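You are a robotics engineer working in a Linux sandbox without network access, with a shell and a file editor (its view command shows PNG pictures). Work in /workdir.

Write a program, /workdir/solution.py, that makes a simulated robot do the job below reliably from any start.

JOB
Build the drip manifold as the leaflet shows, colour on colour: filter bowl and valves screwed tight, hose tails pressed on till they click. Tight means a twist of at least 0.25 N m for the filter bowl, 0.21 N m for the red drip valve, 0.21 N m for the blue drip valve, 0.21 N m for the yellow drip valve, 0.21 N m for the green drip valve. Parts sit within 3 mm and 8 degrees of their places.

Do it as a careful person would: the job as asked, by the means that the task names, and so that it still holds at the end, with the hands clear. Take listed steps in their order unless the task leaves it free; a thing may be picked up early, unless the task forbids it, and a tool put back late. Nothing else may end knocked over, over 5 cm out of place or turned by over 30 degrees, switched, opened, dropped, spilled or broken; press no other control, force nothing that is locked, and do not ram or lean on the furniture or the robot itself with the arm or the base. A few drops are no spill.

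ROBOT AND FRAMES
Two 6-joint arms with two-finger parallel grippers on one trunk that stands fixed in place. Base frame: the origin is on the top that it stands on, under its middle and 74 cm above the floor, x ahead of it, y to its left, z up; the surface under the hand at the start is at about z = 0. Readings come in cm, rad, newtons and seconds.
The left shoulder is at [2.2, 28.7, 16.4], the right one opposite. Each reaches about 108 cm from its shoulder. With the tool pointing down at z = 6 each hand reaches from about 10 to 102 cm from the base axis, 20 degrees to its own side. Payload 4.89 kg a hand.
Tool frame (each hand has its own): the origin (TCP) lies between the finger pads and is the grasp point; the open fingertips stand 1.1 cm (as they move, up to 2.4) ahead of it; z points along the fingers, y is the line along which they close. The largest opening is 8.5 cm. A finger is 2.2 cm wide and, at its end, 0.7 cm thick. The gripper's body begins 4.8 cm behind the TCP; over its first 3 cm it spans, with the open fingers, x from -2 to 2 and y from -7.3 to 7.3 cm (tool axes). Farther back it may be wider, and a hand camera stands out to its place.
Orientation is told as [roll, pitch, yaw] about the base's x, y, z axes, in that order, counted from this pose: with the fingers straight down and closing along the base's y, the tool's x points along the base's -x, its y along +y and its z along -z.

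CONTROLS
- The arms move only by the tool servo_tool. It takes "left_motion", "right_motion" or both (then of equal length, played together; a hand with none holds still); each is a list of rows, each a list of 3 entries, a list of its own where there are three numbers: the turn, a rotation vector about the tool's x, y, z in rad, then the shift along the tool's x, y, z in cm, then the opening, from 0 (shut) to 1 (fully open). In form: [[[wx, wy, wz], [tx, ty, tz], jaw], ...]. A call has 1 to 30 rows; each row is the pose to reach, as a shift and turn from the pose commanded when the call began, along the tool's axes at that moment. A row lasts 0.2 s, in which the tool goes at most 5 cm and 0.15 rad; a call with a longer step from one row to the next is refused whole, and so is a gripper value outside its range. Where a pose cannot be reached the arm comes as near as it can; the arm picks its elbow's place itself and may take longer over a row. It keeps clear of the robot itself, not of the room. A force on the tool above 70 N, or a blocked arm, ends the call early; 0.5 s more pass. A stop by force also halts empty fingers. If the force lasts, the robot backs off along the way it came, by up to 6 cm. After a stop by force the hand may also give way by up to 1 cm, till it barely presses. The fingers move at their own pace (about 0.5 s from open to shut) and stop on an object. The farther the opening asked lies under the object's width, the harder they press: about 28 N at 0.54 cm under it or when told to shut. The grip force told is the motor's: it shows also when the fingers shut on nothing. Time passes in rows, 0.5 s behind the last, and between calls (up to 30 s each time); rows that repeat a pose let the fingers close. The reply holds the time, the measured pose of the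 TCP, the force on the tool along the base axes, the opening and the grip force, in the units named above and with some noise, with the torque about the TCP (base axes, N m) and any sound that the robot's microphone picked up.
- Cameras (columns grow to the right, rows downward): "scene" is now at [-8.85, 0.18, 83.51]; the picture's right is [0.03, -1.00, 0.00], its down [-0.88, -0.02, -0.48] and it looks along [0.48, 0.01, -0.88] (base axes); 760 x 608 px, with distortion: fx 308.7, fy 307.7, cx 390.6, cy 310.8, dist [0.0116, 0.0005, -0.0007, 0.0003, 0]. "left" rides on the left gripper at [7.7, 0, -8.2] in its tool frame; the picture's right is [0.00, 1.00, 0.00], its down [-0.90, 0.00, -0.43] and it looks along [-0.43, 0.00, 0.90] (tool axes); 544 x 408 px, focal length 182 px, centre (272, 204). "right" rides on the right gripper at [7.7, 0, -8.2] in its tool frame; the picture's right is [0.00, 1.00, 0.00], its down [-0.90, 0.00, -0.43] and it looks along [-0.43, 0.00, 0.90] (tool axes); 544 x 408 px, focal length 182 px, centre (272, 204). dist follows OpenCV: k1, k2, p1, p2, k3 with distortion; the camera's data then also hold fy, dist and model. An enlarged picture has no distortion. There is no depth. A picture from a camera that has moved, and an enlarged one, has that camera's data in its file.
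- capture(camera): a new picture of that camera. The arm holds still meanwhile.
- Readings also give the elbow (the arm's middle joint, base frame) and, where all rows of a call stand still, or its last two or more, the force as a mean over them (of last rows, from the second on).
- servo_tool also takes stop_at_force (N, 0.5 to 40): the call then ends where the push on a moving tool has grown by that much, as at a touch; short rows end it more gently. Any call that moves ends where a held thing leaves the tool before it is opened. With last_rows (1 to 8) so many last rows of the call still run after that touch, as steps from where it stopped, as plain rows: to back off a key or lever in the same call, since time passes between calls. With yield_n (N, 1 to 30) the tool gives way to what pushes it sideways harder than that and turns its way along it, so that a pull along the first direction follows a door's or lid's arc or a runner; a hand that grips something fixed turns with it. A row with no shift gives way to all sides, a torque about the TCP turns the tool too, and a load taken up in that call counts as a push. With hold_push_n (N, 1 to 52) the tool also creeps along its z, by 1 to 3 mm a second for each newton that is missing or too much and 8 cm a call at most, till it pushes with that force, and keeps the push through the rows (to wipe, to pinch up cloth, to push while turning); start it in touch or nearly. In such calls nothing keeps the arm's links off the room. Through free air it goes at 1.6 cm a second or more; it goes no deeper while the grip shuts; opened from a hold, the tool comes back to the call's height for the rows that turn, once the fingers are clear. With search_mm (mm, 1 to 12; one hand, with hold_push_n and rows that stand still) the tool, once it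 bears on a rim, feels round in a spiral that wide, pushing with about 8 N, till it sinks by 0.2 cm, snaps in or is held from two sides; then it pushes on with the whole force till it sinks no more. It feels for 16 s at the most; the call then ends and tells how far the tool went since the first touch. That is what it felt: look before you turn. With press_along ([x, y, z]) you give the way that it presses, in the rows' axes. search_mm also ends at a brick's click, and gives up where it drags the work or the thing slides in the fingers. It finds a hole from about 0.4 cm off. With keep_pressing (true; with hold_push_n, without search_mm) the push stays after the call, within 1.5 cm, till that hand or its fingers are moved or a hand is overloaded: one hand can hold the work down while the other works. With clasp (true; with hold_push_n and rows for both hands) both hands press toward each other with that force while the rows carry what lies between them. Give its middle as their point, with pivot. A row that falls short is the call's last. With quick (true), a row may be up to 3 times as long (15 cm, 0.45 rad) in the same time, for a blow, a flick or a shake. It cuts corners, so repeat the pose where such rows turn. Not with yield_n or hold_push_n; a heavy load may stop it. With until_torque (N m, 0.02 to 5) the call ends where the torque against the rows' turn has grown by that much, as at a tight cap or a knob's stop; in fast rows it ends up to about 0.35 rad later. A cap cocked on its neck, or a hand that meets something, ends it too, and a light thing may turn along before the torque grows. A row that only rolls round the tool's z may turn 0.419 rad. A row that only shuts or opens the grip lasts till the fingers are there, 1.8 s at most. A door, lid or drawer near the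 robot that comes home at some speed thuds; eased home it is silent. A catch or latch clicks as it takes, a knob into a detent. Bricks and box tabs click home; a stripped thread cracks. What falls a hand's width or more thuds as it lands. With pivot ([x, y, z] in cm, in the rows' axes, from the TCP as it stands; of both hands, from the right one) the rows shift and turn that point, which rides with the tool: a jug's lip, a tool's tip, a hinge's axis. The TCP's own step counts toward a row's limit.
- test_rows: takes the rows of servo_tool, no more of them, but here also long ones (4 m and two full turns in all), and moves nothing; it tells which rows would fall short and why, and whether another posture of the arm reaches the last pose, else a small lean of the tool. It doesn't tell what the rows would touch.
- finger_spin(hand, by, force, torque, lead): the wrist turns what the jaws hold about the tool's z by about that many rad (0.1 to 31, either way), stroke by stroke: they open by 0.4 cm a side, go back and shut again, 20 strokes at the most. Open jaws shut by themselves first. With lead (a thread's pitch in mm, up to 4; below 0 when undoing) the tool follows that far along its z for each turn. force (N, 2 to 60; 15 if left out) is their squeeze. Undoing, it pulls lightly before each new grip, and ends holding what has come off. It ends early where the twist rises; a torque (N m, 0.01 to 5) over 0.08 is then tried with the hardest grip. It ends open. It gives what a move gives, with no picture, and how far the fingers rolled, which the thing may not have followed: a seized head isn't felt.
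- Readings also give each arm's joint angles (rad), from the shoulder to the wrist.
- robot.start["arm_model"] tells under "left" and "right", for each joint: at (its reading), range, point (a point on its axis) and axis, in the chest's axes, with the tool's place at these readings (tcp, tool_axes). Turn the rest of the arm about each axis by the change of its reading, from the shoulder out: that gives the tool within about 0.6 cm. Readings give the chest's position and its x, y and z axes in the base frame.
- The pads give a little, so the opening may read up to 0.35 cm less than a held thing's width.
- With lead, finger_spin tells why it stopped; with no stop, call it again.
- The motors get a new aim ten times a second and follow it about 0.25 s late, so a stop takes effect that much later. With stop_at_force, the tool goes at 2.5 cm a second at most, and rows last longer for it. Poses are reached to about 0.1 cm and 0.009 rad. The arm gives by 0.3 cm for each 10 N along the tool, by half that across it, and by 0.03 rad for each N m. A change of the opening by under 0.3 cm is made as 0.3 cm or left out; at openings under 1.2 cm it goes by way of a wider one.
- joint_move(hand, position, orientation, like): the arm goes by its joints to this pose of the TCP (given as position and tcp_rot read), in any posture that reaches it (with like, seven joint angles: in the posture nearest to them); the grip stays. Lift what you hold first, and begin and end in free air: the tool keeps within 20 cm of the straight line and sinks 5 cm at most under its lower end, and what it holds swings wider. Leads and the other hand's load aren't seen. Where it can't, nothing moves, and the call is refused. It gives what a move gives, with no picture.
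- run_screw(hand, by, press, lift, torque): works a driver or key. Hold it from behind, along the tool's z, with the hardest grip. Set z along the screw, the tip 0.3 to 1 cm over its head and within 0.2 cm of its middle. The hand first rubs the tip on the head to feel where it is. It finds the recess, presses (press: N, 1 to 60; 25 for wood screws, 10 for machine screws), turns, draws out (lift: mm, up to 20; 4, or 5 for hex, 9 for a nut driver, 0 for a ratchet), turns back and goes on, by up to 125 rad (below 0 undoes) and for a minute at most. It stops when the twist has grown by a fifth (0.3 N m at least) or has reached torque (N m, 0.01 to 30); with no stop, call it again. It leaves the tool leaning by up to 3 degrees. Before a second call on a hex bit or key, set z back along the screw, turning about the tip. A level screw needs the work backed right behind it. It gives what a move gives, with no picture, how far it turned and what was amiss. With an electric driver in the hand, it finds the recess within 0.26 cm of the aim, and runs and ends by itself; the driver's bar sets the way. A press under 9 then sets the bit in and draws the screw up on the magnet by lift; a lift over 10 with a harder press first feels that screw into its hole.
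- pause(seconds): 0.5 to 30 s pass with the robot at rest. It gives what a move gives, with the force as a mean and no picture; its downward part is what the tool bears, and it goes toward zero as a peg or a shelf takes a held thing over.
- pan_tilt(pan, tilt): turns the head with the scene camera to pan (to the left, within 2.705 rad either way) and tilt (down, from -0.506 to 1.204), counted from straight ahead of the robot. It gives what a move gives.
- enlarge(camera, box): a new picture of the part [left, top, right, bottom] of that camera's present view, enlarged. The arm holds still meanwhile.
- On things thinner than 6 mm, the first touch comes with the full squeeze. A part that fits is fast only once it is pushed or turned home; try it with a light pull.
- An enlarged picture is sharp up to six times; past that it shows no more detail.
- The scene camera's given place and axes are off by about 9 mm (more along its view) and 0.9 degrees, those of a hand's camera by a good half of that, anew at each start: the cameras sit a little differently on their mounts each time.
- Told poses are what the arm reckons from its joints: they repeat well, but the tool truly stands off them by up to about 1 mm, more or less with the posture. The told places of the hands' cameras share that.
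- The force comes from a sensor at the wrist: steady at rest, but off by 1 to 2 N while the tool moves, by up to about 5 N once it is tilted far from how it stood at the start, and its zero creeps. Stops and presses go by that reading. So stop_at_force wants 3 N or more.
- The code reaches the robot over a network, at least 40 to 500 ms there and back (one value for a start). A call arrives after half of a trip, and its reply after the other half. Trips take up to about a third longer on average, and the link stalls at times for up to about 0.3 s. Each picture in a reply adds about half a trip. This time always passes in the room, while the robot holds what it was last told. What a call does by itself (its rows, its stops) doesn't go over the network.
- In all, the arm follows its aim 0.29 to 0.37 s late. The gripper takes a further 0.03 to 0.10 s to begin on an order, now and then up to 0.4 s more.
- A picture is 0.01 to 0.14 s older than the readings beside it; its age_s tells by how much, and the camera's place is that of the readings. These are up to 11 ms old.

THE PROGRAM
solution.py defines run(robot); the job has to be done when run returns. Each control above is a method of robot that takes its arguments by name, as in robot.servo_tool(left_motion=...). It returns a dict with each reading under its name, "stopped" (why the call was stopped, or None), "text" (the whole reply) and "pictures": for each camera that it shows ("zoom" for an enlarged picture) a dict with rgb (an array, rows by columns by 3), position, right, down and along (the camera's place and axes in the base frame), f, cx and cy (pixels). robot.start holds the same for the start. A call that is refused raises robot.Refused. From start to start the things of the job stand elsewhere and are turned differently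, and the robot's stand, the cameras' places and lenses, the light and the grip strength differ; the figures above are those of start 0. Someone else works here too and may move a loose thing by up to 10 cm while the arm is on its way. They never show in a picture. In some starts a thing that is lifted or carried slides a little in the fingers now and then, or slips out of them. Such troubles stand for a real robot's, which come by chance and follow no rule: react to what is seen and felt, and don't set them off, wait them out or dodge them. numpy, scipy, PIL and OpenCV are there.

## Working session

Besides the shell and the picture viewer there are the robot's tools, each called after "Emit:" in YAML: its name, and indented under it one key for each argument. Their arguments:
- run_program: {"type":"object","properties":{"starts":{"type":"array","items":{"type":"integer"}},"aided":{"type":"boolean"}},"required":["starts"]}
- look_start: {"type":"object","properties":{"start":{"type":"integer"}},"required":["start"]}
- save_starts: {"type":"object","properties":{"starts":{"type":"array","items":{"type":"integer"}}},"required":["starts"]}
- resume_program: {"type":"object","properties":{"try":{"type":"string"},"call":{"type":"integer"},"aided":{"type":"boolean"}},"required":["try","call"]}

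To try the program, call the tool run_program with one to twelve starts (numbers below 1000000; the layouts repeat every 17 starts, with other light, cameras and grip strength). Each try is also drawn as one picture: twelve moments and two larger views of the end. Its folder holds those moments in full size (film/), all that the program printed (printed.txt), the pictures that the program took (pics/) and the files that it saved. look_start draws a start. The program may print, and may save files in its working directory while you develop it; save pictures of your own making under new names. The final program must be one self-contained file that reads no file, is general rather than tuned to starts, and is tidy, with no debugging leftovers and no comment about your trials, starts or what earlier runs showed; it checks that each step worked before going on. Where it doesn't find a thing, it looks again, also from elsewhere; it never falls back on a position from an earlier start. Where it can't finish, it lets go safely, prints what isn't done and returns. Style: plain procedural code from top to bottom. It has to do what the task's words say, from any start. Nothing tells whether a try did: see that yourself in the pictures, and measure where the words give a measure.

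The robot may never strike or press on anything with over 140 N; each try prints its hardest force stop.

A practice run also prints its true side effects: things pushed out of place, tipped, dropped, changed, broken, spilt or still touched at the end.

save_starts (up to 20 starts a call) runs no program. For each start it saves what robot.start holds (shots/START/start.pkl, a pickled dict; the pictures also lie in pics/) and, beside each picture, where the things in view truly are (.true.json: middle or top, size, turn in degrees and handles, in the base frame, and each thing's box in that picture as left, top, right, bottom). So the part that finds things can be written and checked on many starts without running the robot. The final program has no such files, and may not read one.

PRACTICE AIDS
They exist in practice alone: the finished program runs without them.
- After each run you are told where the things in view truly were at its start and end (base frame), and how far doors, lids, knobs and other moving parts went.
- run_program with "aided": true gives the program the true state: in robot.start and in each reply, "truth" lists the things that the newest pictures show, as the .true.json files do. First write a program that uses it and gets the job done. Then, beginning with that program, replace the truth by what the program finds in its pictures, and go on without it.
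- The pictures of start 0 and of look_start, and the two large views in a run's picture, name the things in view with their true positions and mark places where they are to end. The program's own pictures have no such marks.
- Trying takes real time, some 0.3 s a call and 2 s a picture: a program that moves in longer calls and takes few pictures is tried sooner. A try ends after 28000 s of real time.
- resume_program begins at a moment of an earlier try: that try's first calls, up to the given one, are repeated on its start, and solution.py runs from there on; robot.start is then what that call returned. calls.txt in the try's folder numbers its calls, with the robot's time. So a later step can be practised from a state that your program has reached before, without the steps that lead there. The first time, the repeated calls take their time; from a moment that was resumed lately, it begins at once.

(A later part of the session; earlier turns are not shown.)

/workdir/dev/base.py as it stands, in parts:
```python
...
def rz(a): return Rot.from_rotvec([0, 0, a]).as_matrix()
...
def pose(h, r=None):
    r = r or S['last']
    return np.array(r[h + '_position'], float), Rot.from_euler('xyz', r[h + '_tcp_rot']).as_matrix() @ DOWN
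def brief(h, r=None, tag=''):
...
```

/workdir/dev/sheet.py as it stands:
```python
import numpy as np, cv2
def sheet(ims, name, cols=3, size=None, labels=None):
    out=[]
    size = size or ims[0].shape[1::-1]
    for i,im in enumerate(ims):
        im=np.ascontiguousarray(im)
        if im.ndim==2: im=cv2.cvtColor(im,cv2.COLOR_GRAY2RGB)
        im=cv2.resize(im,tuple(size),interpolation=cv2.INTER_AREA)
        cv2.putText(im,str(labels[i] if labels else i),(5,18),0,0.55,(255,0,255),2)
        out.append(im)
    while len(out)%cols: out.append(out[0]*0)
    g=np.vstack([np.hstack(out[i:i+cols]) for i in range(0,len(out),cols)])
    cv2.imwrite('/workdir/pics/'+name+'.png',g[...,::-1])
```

Emit:
run_program:
  starts: [0,15]
  aided: true

```text
start 0: the program ran to its end; ended at 123 s after 77 calls; force stops 0; side effects: none; picture: runs/004_start0/film.png
truly, at the start (base frame, cm): manifold board middle [32.3, 2.0, 4.0], turned -90.0 degrees; filter seal middle [44.8, 23.5, 1.9], turned -90.0 degrees; filter screen middle [42.7, 37.3, 3.7], turned 103.0 degrees; valve washer middle [36.8, 31.0, 1.9], turned -90.0 degrees; valve washer middle [36.8, 23.5, 1.9], turned -90.0 degrees; valve washer middle [29.8, 31.0, 1.9], turned -90.0 degrees; valve washer middle [29.8, 23.5, 1.9], turned -90.0 degrees; filter bowl middle [33.6, 38.4, 4.3], turned -16.0 degrees; red drip valve middle [52.6, -47.5, 1.4], turned 114.0 degrees; red hose tail middle [40.7, -20.1, 3.4], turned 106.0 degrees; blue drip valve middle [45.6, 14.1, 2.9], turned 167.0 degrees; blue hose tail middle [38.8, -46.7, 1.5], turned -9.0 degrees; yellow drip valve middle [35.7, -33.9, 3.8], turned -76.0 degrees; yellow hose tail middle [35.1, -25.7, 3.4], turned 65.0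 degrees; green drip valve middle [46.0, -24.0, 3.8], turned 160.0 degrees; green hose tail middle [52.8, -31.7, 1.4], turned -99.0 degrees
truly, at the end (base frame, cm): manifold board middle [32.3, 2.0, 4.0], turned -90.0 degrees; filter seal middle [44.8, 23.5, 1.9], turned -90.0 degrees; filter screen middle [42.7, 37.3, 3.7], turned 103.0 degrees; valve washer middle [36.8, 31.0, 1.9], turned -90.0 degrees; valve washer middle [36.8, 23.5, 1.9], turned -90.0 degrees; valve washer middle [29.8, 31.0, 1.9], turned -90.0 degrees; valve washer middle [29.8, 23.5, 1.9], turned -90.0 degrees; filter bowl middle [33.6, 38.4, 4.3], turned -16.0 degrees; red drip valve middle [52.6, -47.5, 1.4], turned 114.0 degrees; red hose tail middle [40.7, -20.1, 3.4], turned 106.0 degrees; blue drip valve middle [45.6, 14.1, 2.9], turned 167.0 degrees; blue hose tail middle [38.8, -46.7, 1.5], turned -9.0 degrees; yellow drip valve middle [35.7, -33.9, 3.8], turned -76.0 degrees; yellow hose tail middle [35.1, -25.7, 3.4], turned 65.0 degrees; green drip valve middle [46.0, -24.0, 3.8], turned 160.0 degrees; green hose tail middle [52.8, -31.7, 1.4], turned -99.0 degrees
1798085053.8224735
1798085159.9059548 106.08348155021667

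start 15: the program ran to its end; ended at 50 s after 25 calls; force stops 0; side effects: none; picture: runs/004_start15/film.png
truly, at the start (base frame, cm): manifold board middle [32.3, 12.0, 4.0], turned -90.0 degrees; filter seal middle [44.8, 33.5, 1.9], turned -90.0 degrees; filter screen middle [54.0, 54.7, 1.4], turned -89.0 degrees; valve washer middle [36.8, 41.0, 1.9], turned -90.0 degrees; valve washer middle [36.8, 33.5, 1.9], turned -90.0 degrees; valve washer middle [29.8, 41.0, 1.9], turned -90.0 degrees; valve washer middle [29.8, 33.5, 1.9], turned -90.0 degrees; filter bowl middle [39.4, 48.0, 4.3], turned -91.0 degrees; red drip valve middle [47.0, -22.6, 3.8], turned 16.0 degrees; red hose tail middle [41.8, -11.2, 3.4], turned -19.0 degrees; blue drip valve middle [44.8, 17.6, 2.9], turned -38.0 degrees; blue hose tail middle [54.2, -32.5, 1.5], turned -120.0 degrees; yellow drip valve middle [42.2, -28.9, 3.8], turned -12.0 degrees; yellow hose tail middle [37.5, -5.7, 3.4], turned -3.0 degrees; green drip valve middle [47.3, -12.8, 3.8], turned 78.0 degrees; green hose tail middle [30.6, -31.8, 3.4], turned -136.0 degrees
truly, at the end (base frame, cm): manifold board middle [32.3, 12.0, 4.0], turned -90.0 degrees; filter seal middle [44.8, 33.5, 1.9], turned -90.0 degrees; filter screen middle [54.0, 54.7, 1.4], turned -89.0 degrees; valve washer middle [36.8, 41.0, 1.9], turned -90.0 degrees; valve washer middle [36.8, 33.5, 1.9], turned -90.0 degrees; valve washer middle [29.8, 41.0, 1.9], turned -90.0 degrees; valve washer middle [29.8, 33.5, 1.9], turned -90.0 degrees; filter bowl middle [39.4, 48.0, 4.3], turned -91.0 degrees; red drip valve middle [47.0, -22.6, 3.8], turned 16.0 degrees; red hose tail middle [41.8, -11.2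, 3.4], turned -19.0 degrees; blue drip valve middle [44.8, 17.6, 2.9], turned -38.0 degrees; blue hose tail middle [54.2, -32.5, 1.5], turned -120.0 degrees; yellow drip valve middle [42.2, -28.9, 3.8], turned -12.0 degrees; yellow hose tail middle [37.5, -5.7, 3.4], turned -3.0 degrees; green drip valve middle [47.3, -12.8, 3.8], turned 78.0 degrees; green hose tail middle [30.6, -31.8, 3.4], turned -136.0 degrees
1798085046.3744967
1798085089.0579193 42.68342304229736
```

```bash
cd /workdir; python3 -c "
import sys; sys.path.insert(0,'dev')
from sheet import *
import pickle
P=pickle.load(open('runs/004_start0/pics.pkl','rb'))
Q=pickle.load(open('runs/004_start15/pics.pkl','rb'))
print([(i,p['tag']) for i,p in enumerate(P)])
sheet([p['rgb'] for p in P[:18]+Q[:2]],'a',4,(435,326))
sheet([p['rgb'] for p in P[24:36]],'b',4,(435,326))
"
```

```text
[(0, 'screen'), (1, 'screen'), (2, 'screen'), (3, 'bowl'), (4, 'bowl'), (5, 'bowl'), (6, 'washer'), (7, 'washer'), (8, 'washer'), (9, 'seal'), (10, 'seal'), (11, 'head'), (12, 'head'), (13, 'head'), (14, 'port'), (15, 'port'), (16, 'port'), (17, 'cal'), (18, 'cal'), (19, 'cal'), (20, 'cal'), (21, 'cal'), (22, 'cal'), (23, 'yellow drip valve'), (24, 'yellow drip valve'), (25, 'yellow drip valve'), (26, 'yellow hose tail'), (27, 'yellow hose tail'), (28, 'yellow hose tail'), (29, 'green hose tail'), (30, 'green hose tail'), (31, 'green hose tail'), (32, 'red drip valve'), (33, 'red drip valve'), (34, 'red drip valve'), (35, 'cal'), (36, '')]
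```

View /workdir/pics/a.png

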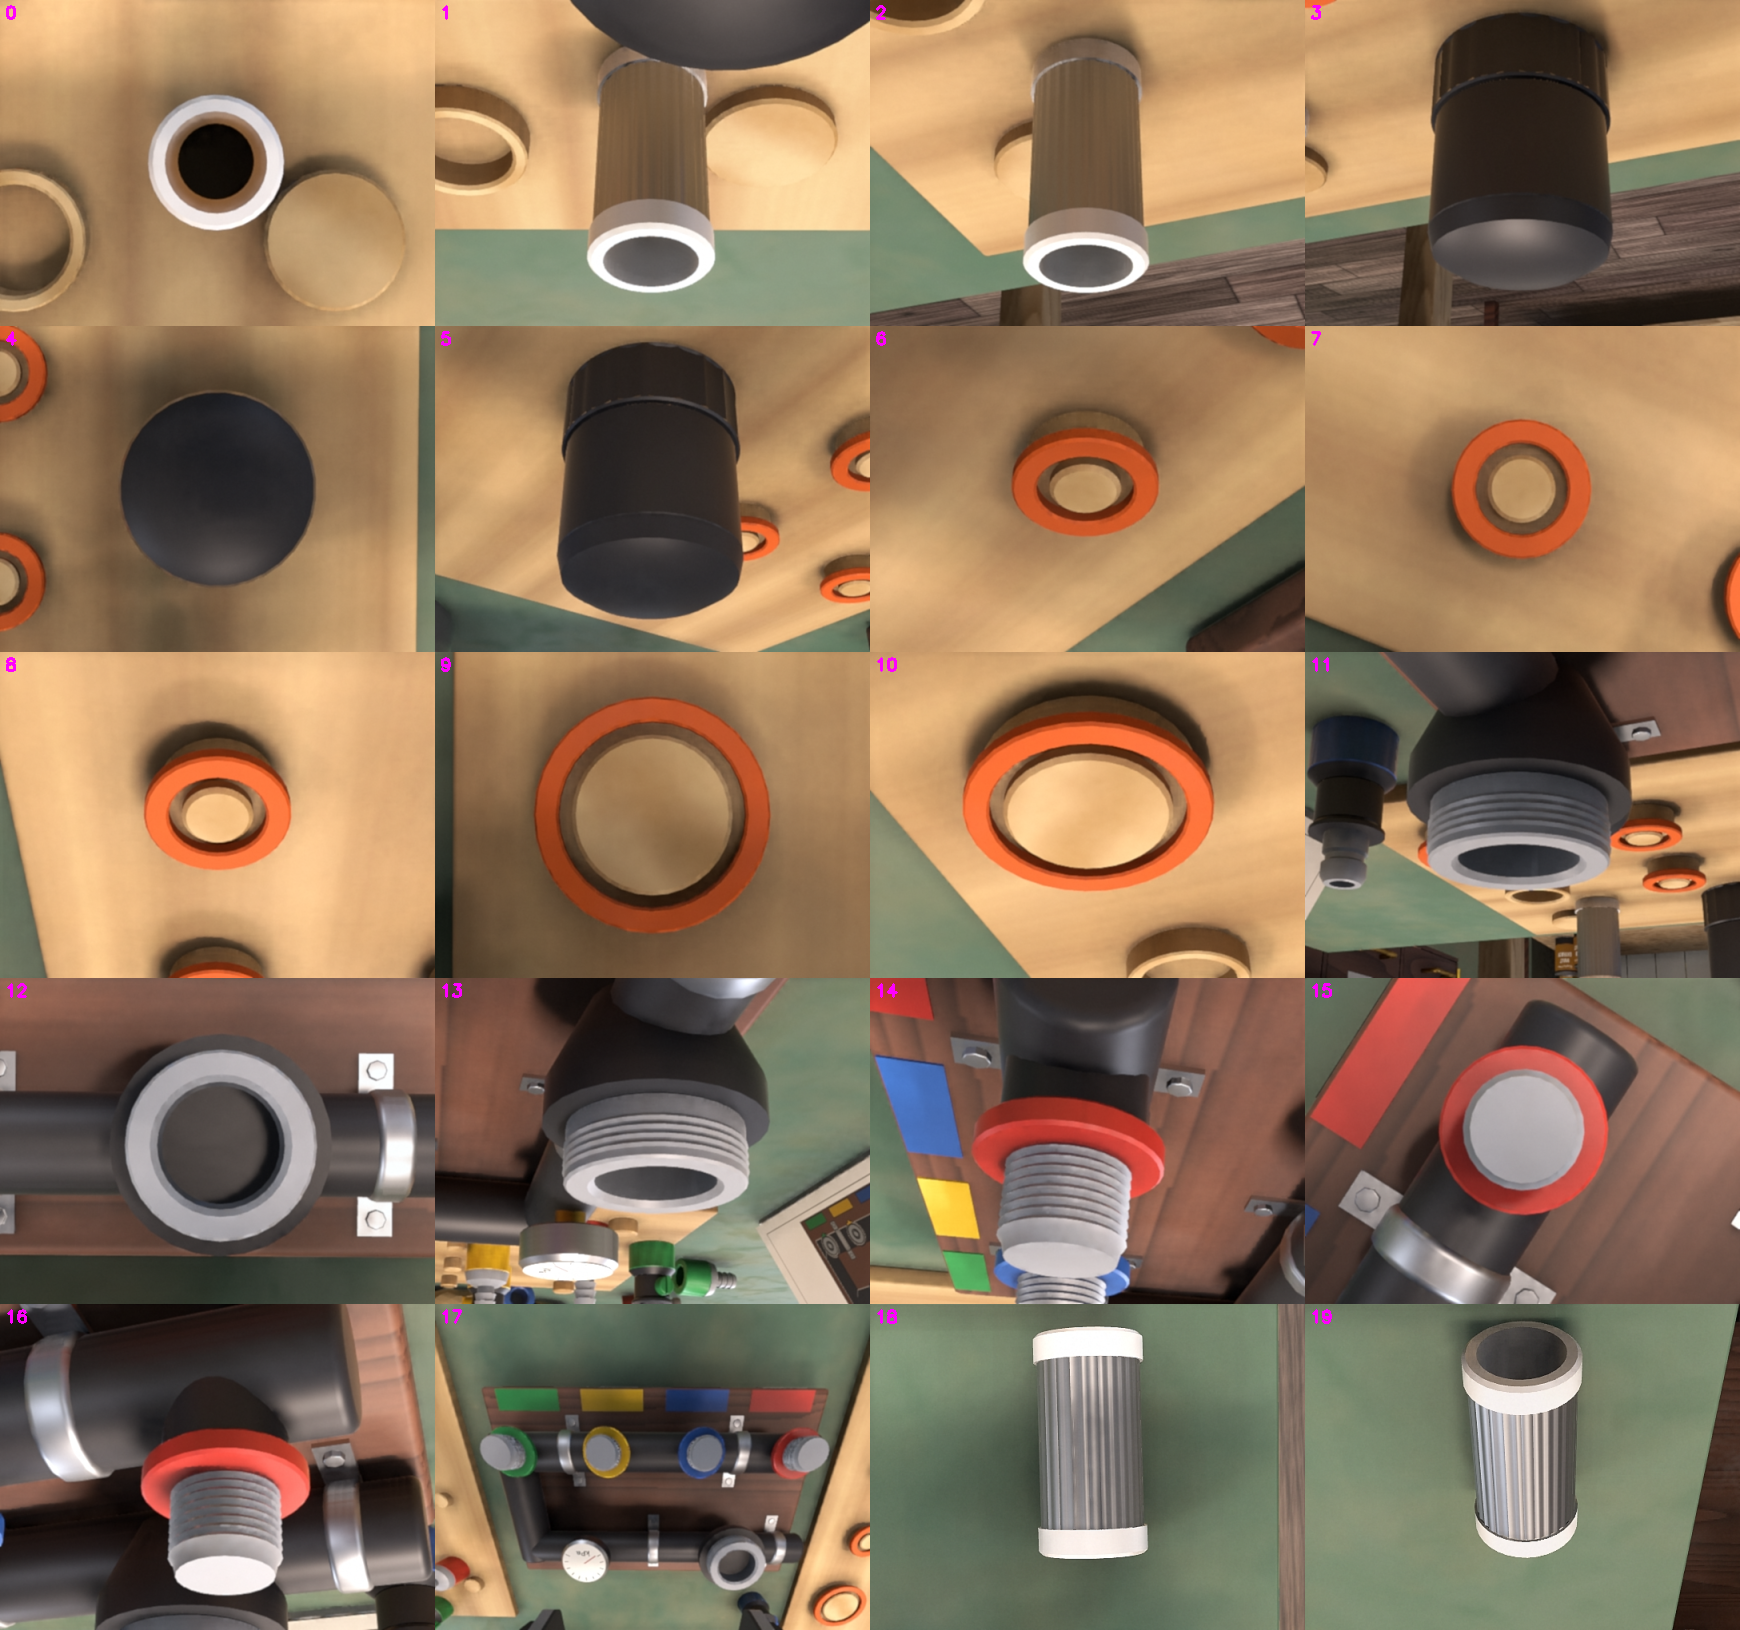

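View /workdir/pics/b.png

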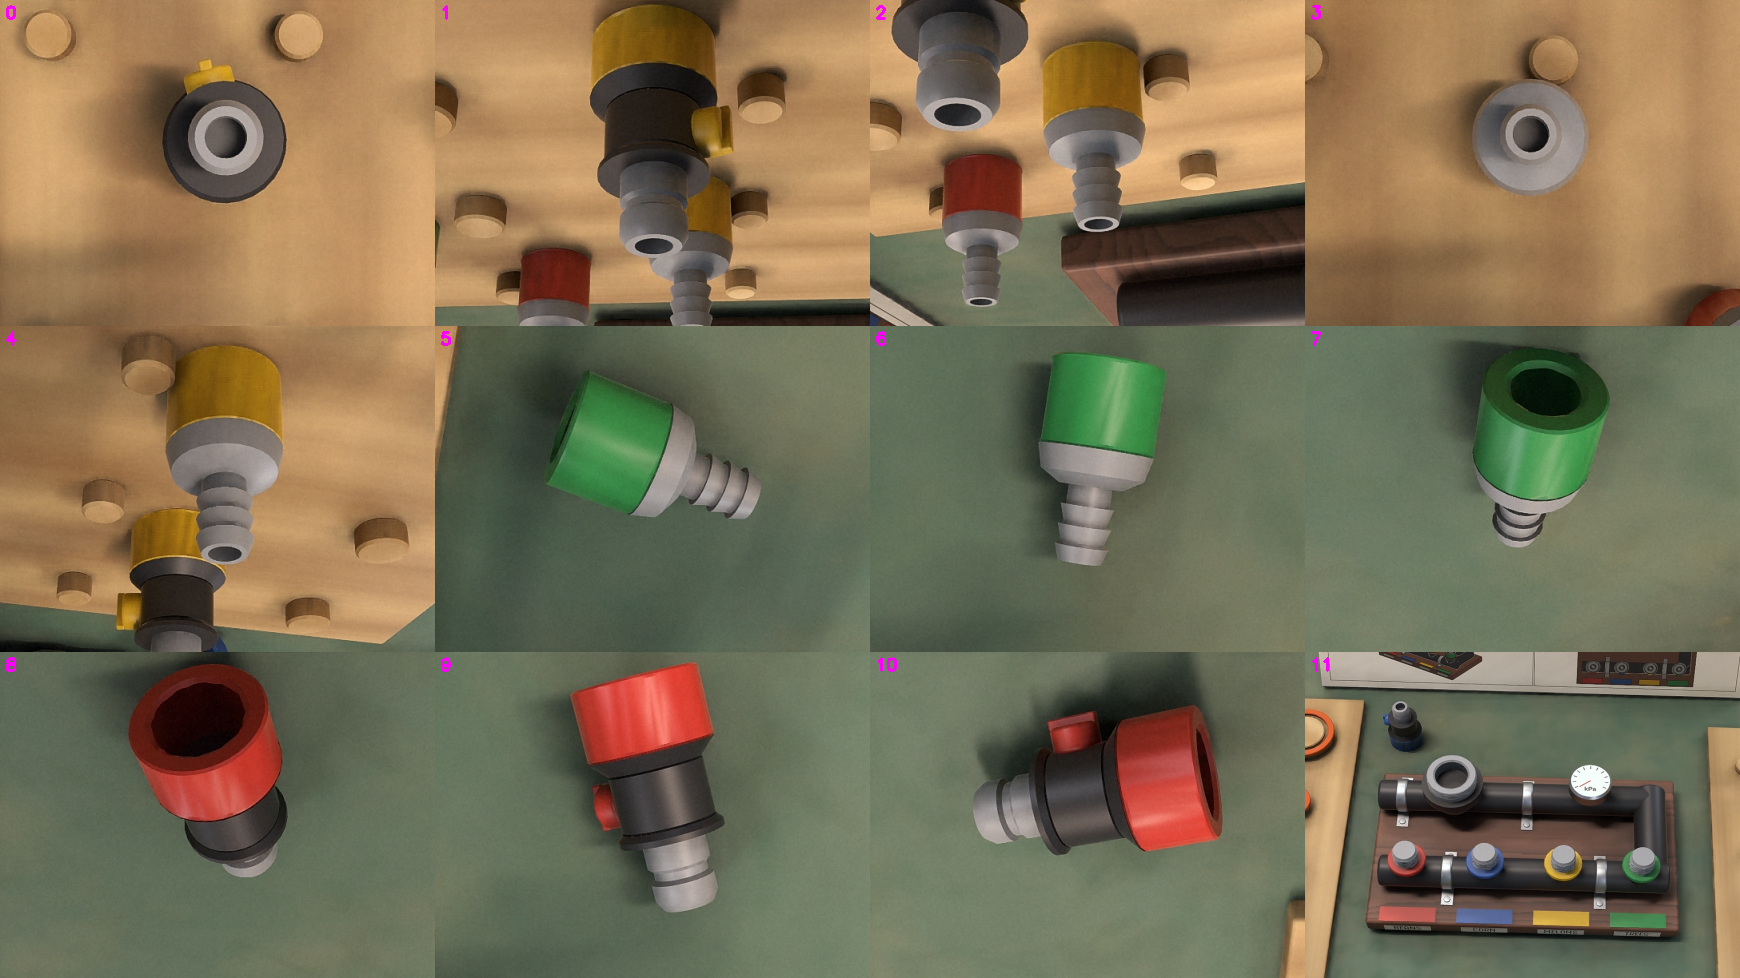

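```bash
cd /workdir && cat > dev/meas.py <<'EOF'
import numpy as np, cv2, pickle, sys
sys.path.insert(0,'/workdir/dev')
from sheet import sheet
from scipy.spatial.transform import Rotation as Rot
from scipy.optimize import least_squares
from scipy.ndimage import map_coordinates
np.set_printoptions(precision=3, suppress=True, linewidth=200)
def mkview(pic, d=np.zeros(6)):
    R=np.array([pic['right'],pic['down'],pic['along']]).T
    return dict(rgb=pic['rgb'], R=R@Rot.from_rotvec(d[3:]).as_matrix(), c=np.array(pic['position'])+R@d[:3], f=pic['f'], o=np.array([pic['cx'],pic['cy']])-OFF)
OFF=0.5
def proj(v,X):
    q=(X-v['c'])@v['R']; return v['f']*q[...,:2]/q[...,2:]+v['o']
def back(v,uv,z):
    d=v['R']@np.r_[(np.array(uv)-v['o'])/v['f'],1]; return v['c']+d*(z-v['c'][2])/d[2]
def frame(a):
    a=a/np.linalg.norm(a); u=np.cross([0.3,0.9,0.1],a); u/=np.linalg.norm(u); return np.array([u,np.cross(a,u),a]).T
def samples(prof, lab, eye, n=60):
    """eye in local coords. returns (i,t,phi,kind)"""
    prof=np.array(prof); d=np.diff(prof,axis=0); L=np.hypot(*d.T); N=np.c_[d[:,1],-d[:,0]]/L[:,None]
    rho=np.hypot(*eye[:2]); pc=np.arctan2(eye[1],eye[0]); out=[]
    phi=np.arange(n)*2*np.pi/n
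    for i in range(1,len(prof)-1):
        r,z=prof[i]
        vr=rho*np.cos(phi-pc)-r; vz=eye[2]-z; D=np.sqrt(rho**2+vz**2)
        f1=(N[i-1,0]*vr+N[i-1,1]*vz)/D; f2=(N[i,0]*vr+N[i,1]*vz)/D
        convex=d[i-1,0]*d[i,1]-d[i-1,1]*d[i,0]>0
        ok=((f1>0)&(f2>0)&(lab[i]!=lab[i-1])&(f1*L[i-1]>0.07)&(f2*L[i]>0.07))|((f1*f2<0)&convex)
        if lab[i]=='-' and lab[i-1]=='-': continue
        out+=[(i,0,p,0) for p in phi[ok]]
    for i in range(len(d)):
        if abs(N[i,0])<1e-3 or lab[i]=='-': continue
        c=(N[i]@prof[i]-N[i,1]*eye[2])/(N[i,0]*rho)
        if abs(c)<1 and N[i,0]>0:
            m=int(L[i]/0.15)
            for t in (np.arange(m)+.5)/max(m,1):
                out+=[(i,t,pc+s*np.arccos(c),1) for s in (-1,1)]
    s=np.array(out).reshape(-1,4)
    X,T=local(prof,s)
    ray=eye-X; ray/=np.linalg.norm(ray,axis=1)[:,None]
    Q=X[:,None]+ray[:,None]*np.linspace(0.1,7,100)[None,:,None]
    g=np.zeros((1200,500),np.uint8); cv2.fillPoly(g,[np.int32(np.round((prof+[0,1])*100))],1); g=cv2.erode(g,np.ones((3,3),np.uint8))
    hid=g[np.clip(((Q[...,2]+1)*100).round().astype(int),0,1199),np.clip((np.hypot(Q[...,0],Q[...,1])*100).round().astype(int),0,499)].any(1)
    return s[~hid]
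def local(prof,s):
    prof=np.array(prof); i=s[:,0].astype(int); t=s[:,1:2]; c,sn=np.cos(s[:,2]),np.sin(s[:,2])
    d=prof[i+1]-prof[i]; rz=prof[i]+d*t
    X=np.c_[rz[:,0]*c,rz[:,0]*sn,rz[:,1]]
    T=np.where(s[:,3:]>0,np.c_[d[:,0]*c,d[:,0]*sn,d[:,1]],np.c_[-sn,c,0*c])
    return X,T
def edges(v,X,T,L):
    if 'fl' not in v: v['fl']=cv2.GaussianBlur(v['rgb'].astype(np.float32),(0,0),0.7)
    u=proj(v,X); t=proj(v,X+1e-3*T)-u; t/=np.linalg.norm(t,axis=1)[:,None]; n=np.c_[-t[:,1],t[:,0]]
    s=np.arange(-L-1,L+1.01,0.5)
    acc=0
    for k in (-1.5,0,1.5):
        q=(u[:,None]+k*t[:,None]+n[:,None]*s[None,:,None]).astype(np.float32)
        acc=acc+cv2.remap(v['fl'],q[...,0],q[...,1],cv2.INTER_CUBIC,borderMode=cv2.BORDER_REPLICATE)/3
    g=np.linalg.norm(acc[:,2:]-acc[:,:-2],axis=2); s=s[1:-1]
    pk=(g[:,1:-1]>=g[:,2:])&(g[:,1:-1]>=g[:,:-2])
    sc=g[:,1:-1]*pk*np.exp(-0.5*(s[1:-1]/L*1.3)**2); j=sc.argmax(1)+1; I=np.arange(len(j))
    a,b,c=g[I,j-1],g[I,j],g[I,j+1]
    off=s[j]+0.25*(a-c)/np.minimum(a-2*b+c,-1e-6)
    H,W=v['rgb'].shape[:2]
    ok=(sc.max(1)>4)&(u[:,0]>2)&(u[:,1]>2)&(u[:,0]<W-3)&(u[:,1]<H-3)
    return u+n*np.clip(off,-L,L)[:,None],n,ok
def draw(v,X,im=None,col=(0,255,255),k=2):
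    if im is None: im=cv2.resize(v['rgb'],None,fx=k,fy=k,interpolation=cv2.INTER_CUBIC)
    for u in (proj(v,X)+.5)*k-.5:
        if np.all(np.abs(u)<5000): cv2.circle(im,tuple(int(x) for x in np.round(u*8)),9,col,-1,cv2.LINE_AA,3)
    return im
def tri(vs,uvs):
    A=np.zeros((3,3));b=np.zeros(3)
    for v,uv in zip(vs,uvs):
        d=v['R']@np.r_[(np.array(uv)-v['o'])/v['f'],1]; d/=np.linalg.norm(d); M=np.eye(3)-np.outer(d,d); A+=M; b+=M@v['c']
    return np.linalg.solve(A,b)
EOF
python3 -c "
import sys; sys.path.insert(0,'dev')
from meas import *
P=pickle.load(open('runs/003_start0/pics.pkl','rb'))
V={i:mkview(P[i]) for i in (1,3,5,7)}
o={1:(544,0),3:(0,408),5:(1088,408),7:(544,816)}
def t(n,**k):
    ks=[int(a[1:]) for a in k]
    print(n,tri([V[i] for i in ks],[np.array(x)-o[i] for i,x in zip(ks,k.values())])-[32.3,2,0])
t('green',a1=(629,185),a5=(1313,777),a7=(875,1201))
t('yellow',a1=(755,185),a3=(326,565),a5=(1313,688),a7=(815,1143))
t('blue',a1=(882,183),a3=(325,689),a5=(1313,564),a7=(739,1066))
t('red',a1=(1009,182),a3=(324,778),a7=(640,967))
t('gauge',a1=(734,317),a3=(161,524),a5=(1434,728),a7=(938,1087))
t('head',a1=(921,318),a3=(203,745),a5=(1485,492),a7=(804,895))
t('yellow patch',a1=(766,120),a3=(368,565),a5=(1274,664),a7=(765,1122))
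t('blue patch',a1=(869,120),a3=(361,663),a5=(1269,563),a7=(706,1064))
for uv in [(728,107),(804,133),(625,108),(703,134),(934,106),(1007,132)]: print(back(V[1],np.array(uv)-o[1],1.8)-[32.3,2,0])
for p in P[:8]:
    pp,R=p['tool']['right']; print(R.T@(p['position']-pp), R.T@p['along'], p['f'],p['cx'],p['cy'])
"
```

```text
green [ -4.014 -11.917   3.397]
yellow [-4.046 -3.869  3.783]
blue [-4.1    4.138  3.574]
red [-4.225 12.259  3.424]
gauge [ 5.629 -6.719  3.089]
head [5.829 8.379 3.036]
yellow patch [-9.148 -3.522 -4.826]
blue patch [-9.547  5.277 -6.532]
[-8.483 -5.452  1.8  ]
[-7.087 -0.658  1.8  ]
[ -8.439 -11.997   1.8  ]
[-7.04  -7.283  1.8  ]
[-8.519  7.605  1.8  ]
[-7.126 12.629  1.8  ]
[ 7.674  0.018 -8.075] [-0.429  0.003  0.903] 181.6 272.0 204.0
[ 7.664 -0.002 -8.075] [-0.429  0.004  0.903] 287.1 272.0 322.6
[ 7.661  0.059 -8.04 ] [-0.431 -0.002  0.902] 181.6 272.0 204.0
[ 7.662  0.069 -8.04 ] [-0.432 -0.003  0.902] 287.1 272.0 322.6
[ 7.771 -0.036 -8.061] [-0.431  0.001  0.902] 181.6 272.0 204.0
[ 7.771 -0.036 -8.061] [-0.431  0.002  0.902] 287.1 272.0 322.6
[ 7.719 -0.066 -8.056] [-0.43   0.001  0.903] 181.6 272.0 204.0
[ 7.719 -0.066 -8.066] [-0.43   0.001  0.903] 287.1 272.0 322.6
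```

```bash
cd /workdir && cat > dev/m1.py <<'EOF'
from meas import *
P=pickle.load(open('runs/003_start0/pics.pkl','rb'))+pickle.load(open('runs/004_start0/pics.pkl','rb'))
P=[p for p in P if p['tag'] in('cal','head','port') and p['box'] is not None]
par=dict(bx=32.3,by=2.0,byaw=0,px=-3.6,py=6.6,pz=7.2,pr=0.82,pr2=0.95,cz=5.6,cr=1.5,ct=0.3,hx=4.2,hy=6.6,hz=7.6,hr=2.1,hr2=2.0,hi=1.45,hi2=1.6,hs=6.4,hR=2.6,gx=4.2,gy=-5.5,gz=7.9,gr=1.75,qz=1.8,qx0=-7.7,qx1=-6.3,qw=2.45)
keys=list(par); x=np.r_[[par[k] for k in keys],np.zeros(18)]; nk=len(keys)
ci={'left':0,'right':1,'scene':2}
x[nk+6:nk+9]=[-0.3,0.5,0]
def solids(q):
    port=[(0,4),(1.1,4),(1.1,q['cz']-q['ct']),(q['cr'],q['cz']-q['ct']),(q['cr'],q['cz']),(q['pr2'],q['cz']),(q['pr2'],q['pz']-0.15),(q['pr'],q['pz']),(0,q['pz'])]
    head=[(0,5),(q['hR'],5),(q['hR'],q['hs']),(q['hr'],q['hs']),(q['hr'],q['hz']-0.12),(q['hr2'],q['hz']),(q['hi2'],q['hz']),(q['hi'],q['hz']-0.15),(q['hi'],5.5),(0,5.5)]
    out=[(port,'---ccggg',np.array([q['px'],q['py']*k,0])) for k in (-1.5,-.5,.5,1.5)]
    out.append((head,'--kgggg--',np.array([q['hx'],q['hy'],0])))
    out.append(([(0,q['gz']-.01),(q['gr'],q['gz']-.01),(q['gr'],q['gz']),(0,q['gz'])],'www',np.array([q['gx'],q['gy'],0])))
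    return out
def patches(q):
    X=[];T=[]
    for k in (-1.5,-.5,.5,1.5):
        y=k*q['py']
        for t in np.linspace(-.9,.9,10):
            for xx in (q['qx0'],q['qx1']): X.append([xx,y+t*q['qw'],q['qz']]);T.append([0,1,0])
        for t in np.linspace(.15,.85,5):
            for s in (-1,1): X.append([q['qx0']*t+q['qx1']*(1-t),y+s*q['qw'],q['qz']]);T.append([1,0,0])
    return np.array(X),np.array(T,float)
def pts(x,sel):
    q=dict(zip(keys,x)); R=Rot.from_rotvec([0,0,q['byaw']]).as_matrix(); b=np.array([q['bx'],q['by'],0])
    X,T=patches(q); Xs=[X];Ts=[T]
    for (pr,lab,o),s in zip(solids(q),sel):
        X,T=local(pr,s); Xs.append(X+o);Ts.append(T)
    return np.vstack(Xs)@R.T+b,np.vstack(Ts)@R.T
def view(x,p): return mkview(p,x[nk+6*ci[p['cam']]:nk+6*ci[p['cam']]+6])
x0=x.copy()
for it,(Lcm,free) in enumerate([(1.2,0),(1.0,0),(.6,0),(.4,1),(.4,1),(.3,1),(.3,1),(.2,1),(.15,1),(.1,1),(.1,1)]):
    q=dict(zip(keys,x)); obs=[]
    for p in P:
        if it<4 and p['tag']!='cal': continue
        v=view(x,p); e=v['c']-[q['bx'],q['by'],0]
        sel=[samples(pr,lab,e-o,40) for pr,lab,o in solids(q)]
        X,T=pts(x,sel); sc=v['f']/np.linalg.norm(e-[0,0,5]); u,n,ok=edges(v,X,T,max(2,round(Lcm*sc)))
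        obs.append((p,sel,u,n,ok,sc))
    sig=np.r_[[0.02,0.02,0.001],np.full(nk-3,1.0 if free else 0.003),np.tile([1,1,1,.02,.02,.02],3)]
    def res(x):
        r=[(x-x0)/sig]
        for p,sel,u,n,ok,sc in obs:
            r.append((((proj(view(x,p),pts(x,sel)[0])-u)*n).sum(1)/sc/(Lcm/5))[ok])
        return np.concatenate(r)
    r=least_squares(res,x,loss='cauchy',max_nfev=6,x_scale='jac'); x=r.x
    print(it,np.median(np.abs(r.fun))*Lcm/5)
print({k:round(float(v),3) for k,v in zip(keys,x)}); print(x[nk:].reshape(3,6))
np.save('dev/cal0.npy',x[nk:].reshape(3,6))
ims=[draw(view(x,o[0]),pts(x,o[1])[0]) for o in obs]
sheet([ims[i] for i in (0,1,5,10,11,12,13,15,-1)],'a',3,(620,465))
EOF
time PYTHONPATH=dev python3 dev/m1.py
```

```text
Traceback (most recent call last):
  File "/workdir/dev/m1.py", line 1, in <module>
    from meas import *
  File "/workdir/dev/meas.py", line 1, in <module>
    import numpy as np, cv2, pickle, sys
ModuleNotFoundError: No module named 'cv2'

real	0m0.069s
user	0m0.108s
sys	0m0.004s
```

View /workdir/pics/a.png

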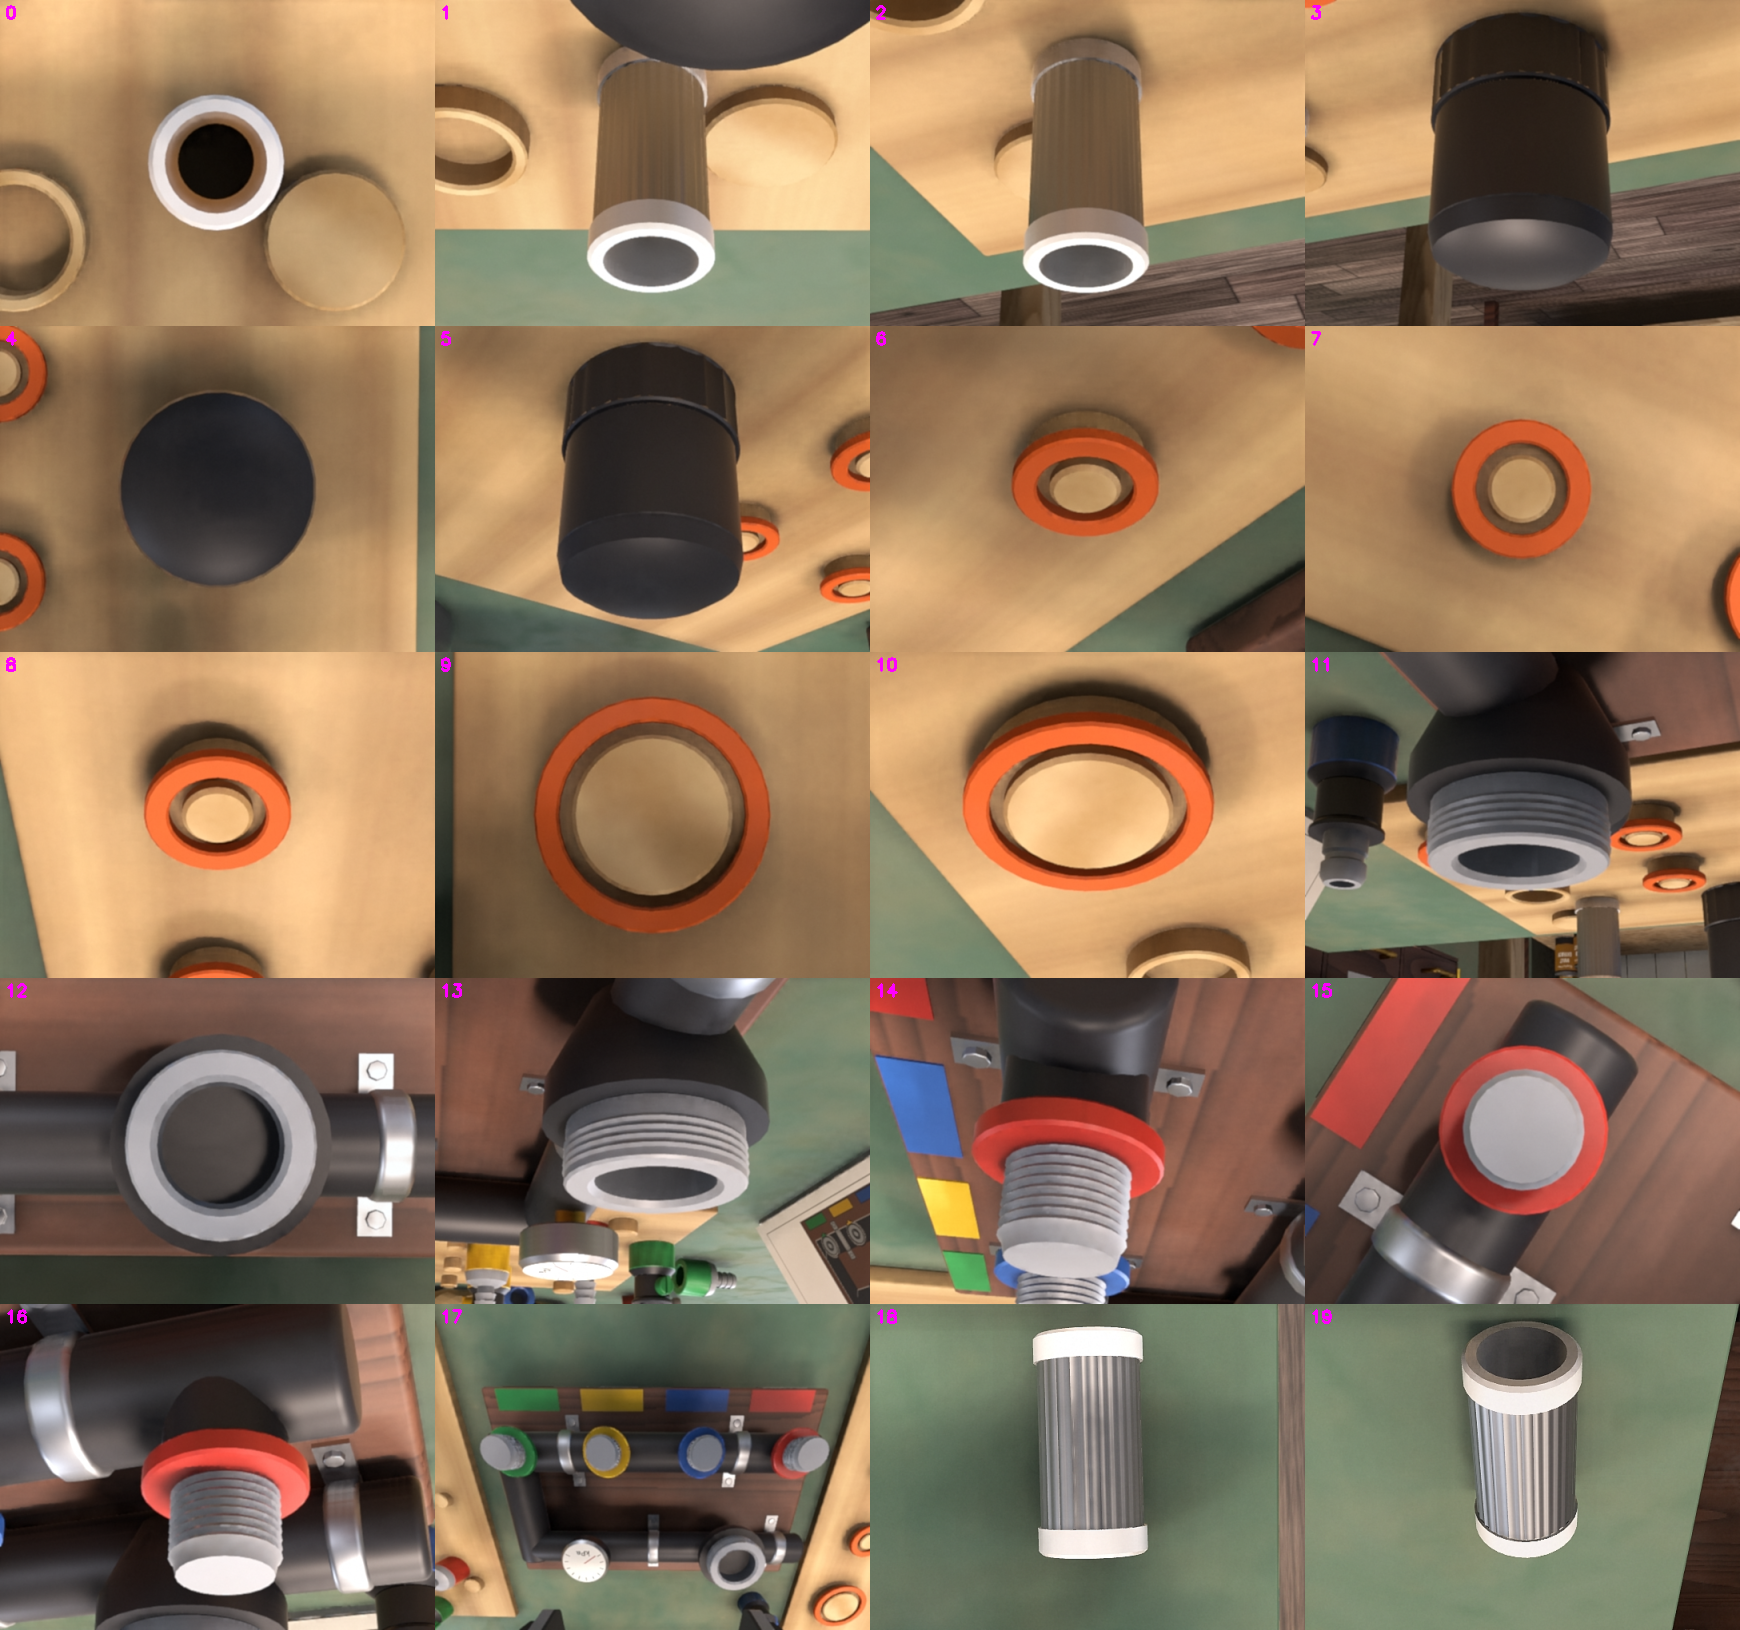

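```bash
cd /workdir && time python3 dev/m1.py
```

```text
0 0.11594301744197111
1 0.07927467884174524
2 0.05204482681864636
3 0.04353070268515416
4 0.0439895416434123
5 0.045092568590099164
6 0.04456861981418383
7 0.04051237636498352
8 0.03627248543774869
9 0.0356169286178891
10 0.03509660859219819
{'bx': 30.295, 'by': 2.076, 'byaw': -0.005, 'px': -1.334, 'py': 6.513, 'pz': 8.191, 'pr': 0.973, 'pr2': 1.027, 'cz': 6.66, 'cr': 1.574, 'ct': 0.186, 'hx': 6.26, 'hy': 6.274, 'hz': 7.501, 'hr': 1.265, 'hr2': 1.954, 'hi': 1.327, 'hi2': 1.437, 'hs': 6.806, 'hR': 2.383, 'gx': 6.581, 'gy': -5.449, 'gz': 7.619, 'gr': 1.712, 'qz': 2.635, 'qx0': -5.715, 'qx1': -4.288, 'qw': 2.38}
[[ 0.008  0.052  0.356 -0.003  0.001 -0.   ]
 [ 0.035  0.654 -0.102 -0.006 -0.008  0.001]
 [-4.483  0.698 -1.162  0.015  0.051 -0.006]]
real	0m17.359s
user	0m22.373s
sys	0m0.156s
```

```bash
cd /workdir && cat >> dev/meas.py <<'EOF'
def irls(res,x,x0,sig,n=4):
    for _ in range(n):
        r=res(x); J=np.array([(res(x+e*1e-5)-r)/1e-5 for e in np.eye(len(x))]).T
        for _ in range(1):
            d=np.zeros(len(x))
            for _ in range(8):
                w=1/(1+(r+J@d)**2)
                d=-np.linalg.solve(J.T@(J*w[:,None])+np.diag(1/sig**2),J.T@(w*r)+(x-x0)/sig**2)
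        x=x+d
    return x,res(x)
EOF
python3 - <<'EOF'
import sys; sys.path.insert(0,'/workdir/dev')
from meas import *
P=pickle.load(open('/workdir/runs/004_start0/pics.pkl','rb'))
k=544/435
def t(n,**kw):
    vs=[];us=[]
    for a,u in kw.items():
        i=int(a[1:]); vs.append(mkview(P[i])); us.append((np.array(u)-[435*(i%4),326*(i//4)])*k)
    X=tri(vs,us); print(n,X-[32.3,2,0],[proj(v,X)-u for v,u in zip(vs,us)])
t('port',a14=(1061,1252),a15=(1524,1130),a16=(225,1574))
t('head',a11=(1518,862),a12=(221,1146),a13=(656,1184))
t('screen',a0=(216,162),a1=(651,257),a2=(1086,262))
t('washer',a6=(1085,487),a7=(1521,488),a8=(217,816))
EOF
sed -i 's/r=least_squares.*/x,r=irls(res,x,x0,sig,2)/; s/r.fun/r/; s/pz=7.2/pz=7.7/; s/cz=5.6/cz=6.1/; s/hy=6.6,hz=7.6/hy=6.4,hz=7.4/; s/hs=6.4/hs=6.1/; s/\[-0.3,0.5,0\]/[0,0.5,0]/' dev/m1.py; python3 dev/m1.py
```

```text
port [-3.447  9.919  7.833] [array([9.024, 7.148]), array([-4.952, -4.769]), array([ 0.018, -5.915])]
head [4.657 6.633 7.624] [array([ 2.497, -1.7  ]), array([-0.866, -1.152]), array([3.468, 1.74 ])]
screen [10.464 35.295  6.411] [array([-0.426, -0.183]), array([0.578, 0.918]), array([ 0.305, -0.777])]
washer [-2.476 21.54   1.864] [array([1.86 , 1.579]), array([0.892, 0.801]), array([ 2.552, -1.804])]
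0 0.21093470390223862
1 0.17693389813044264
2 0.10924203060095634
3 0.0441813358111932
4 0.04328639611210239
5 0.039207390438805764
6 0.03867179659450099
7 0.03645167147794914
8 0.03432087780544872
9 0.03199179032201858
10 0.030400587605882923
{'bx': 32.3, 'by': 2.057, 'byaw': -0.0, 'px': -3.357, 'py': 6.587, 'pz': 7.737, 'pr': 0.999, 'pr2': 1.045, 'cz': 6.244, 'cr': 1.594, 'ct': 0.149, 'hx': 4.631, 'hy': 6.595, 'hz': 7.64, 'hr': 2.106, 'hr2': 2.122, 'hi': 1.428, 'hi2': 1.507, 'hs': 6.183, 'hR': 2.699, 'gx': 4.65, 'gy': -5.514, 'gz': 7.2, 'gr': 1.73, 'qz': 2.157, 'qx0': -7.783, 'qx1': -6.339, 'qw': 2.412}
[[-0.024 -0.085  0.554 -0.003  0.004 -0.005]
 [-0.046  0.57   0.063 -0.006 -0.005 -0.001]
 [-1.617 -0.785 -0.96  -0.003  0.018 -0.02 ]]
```

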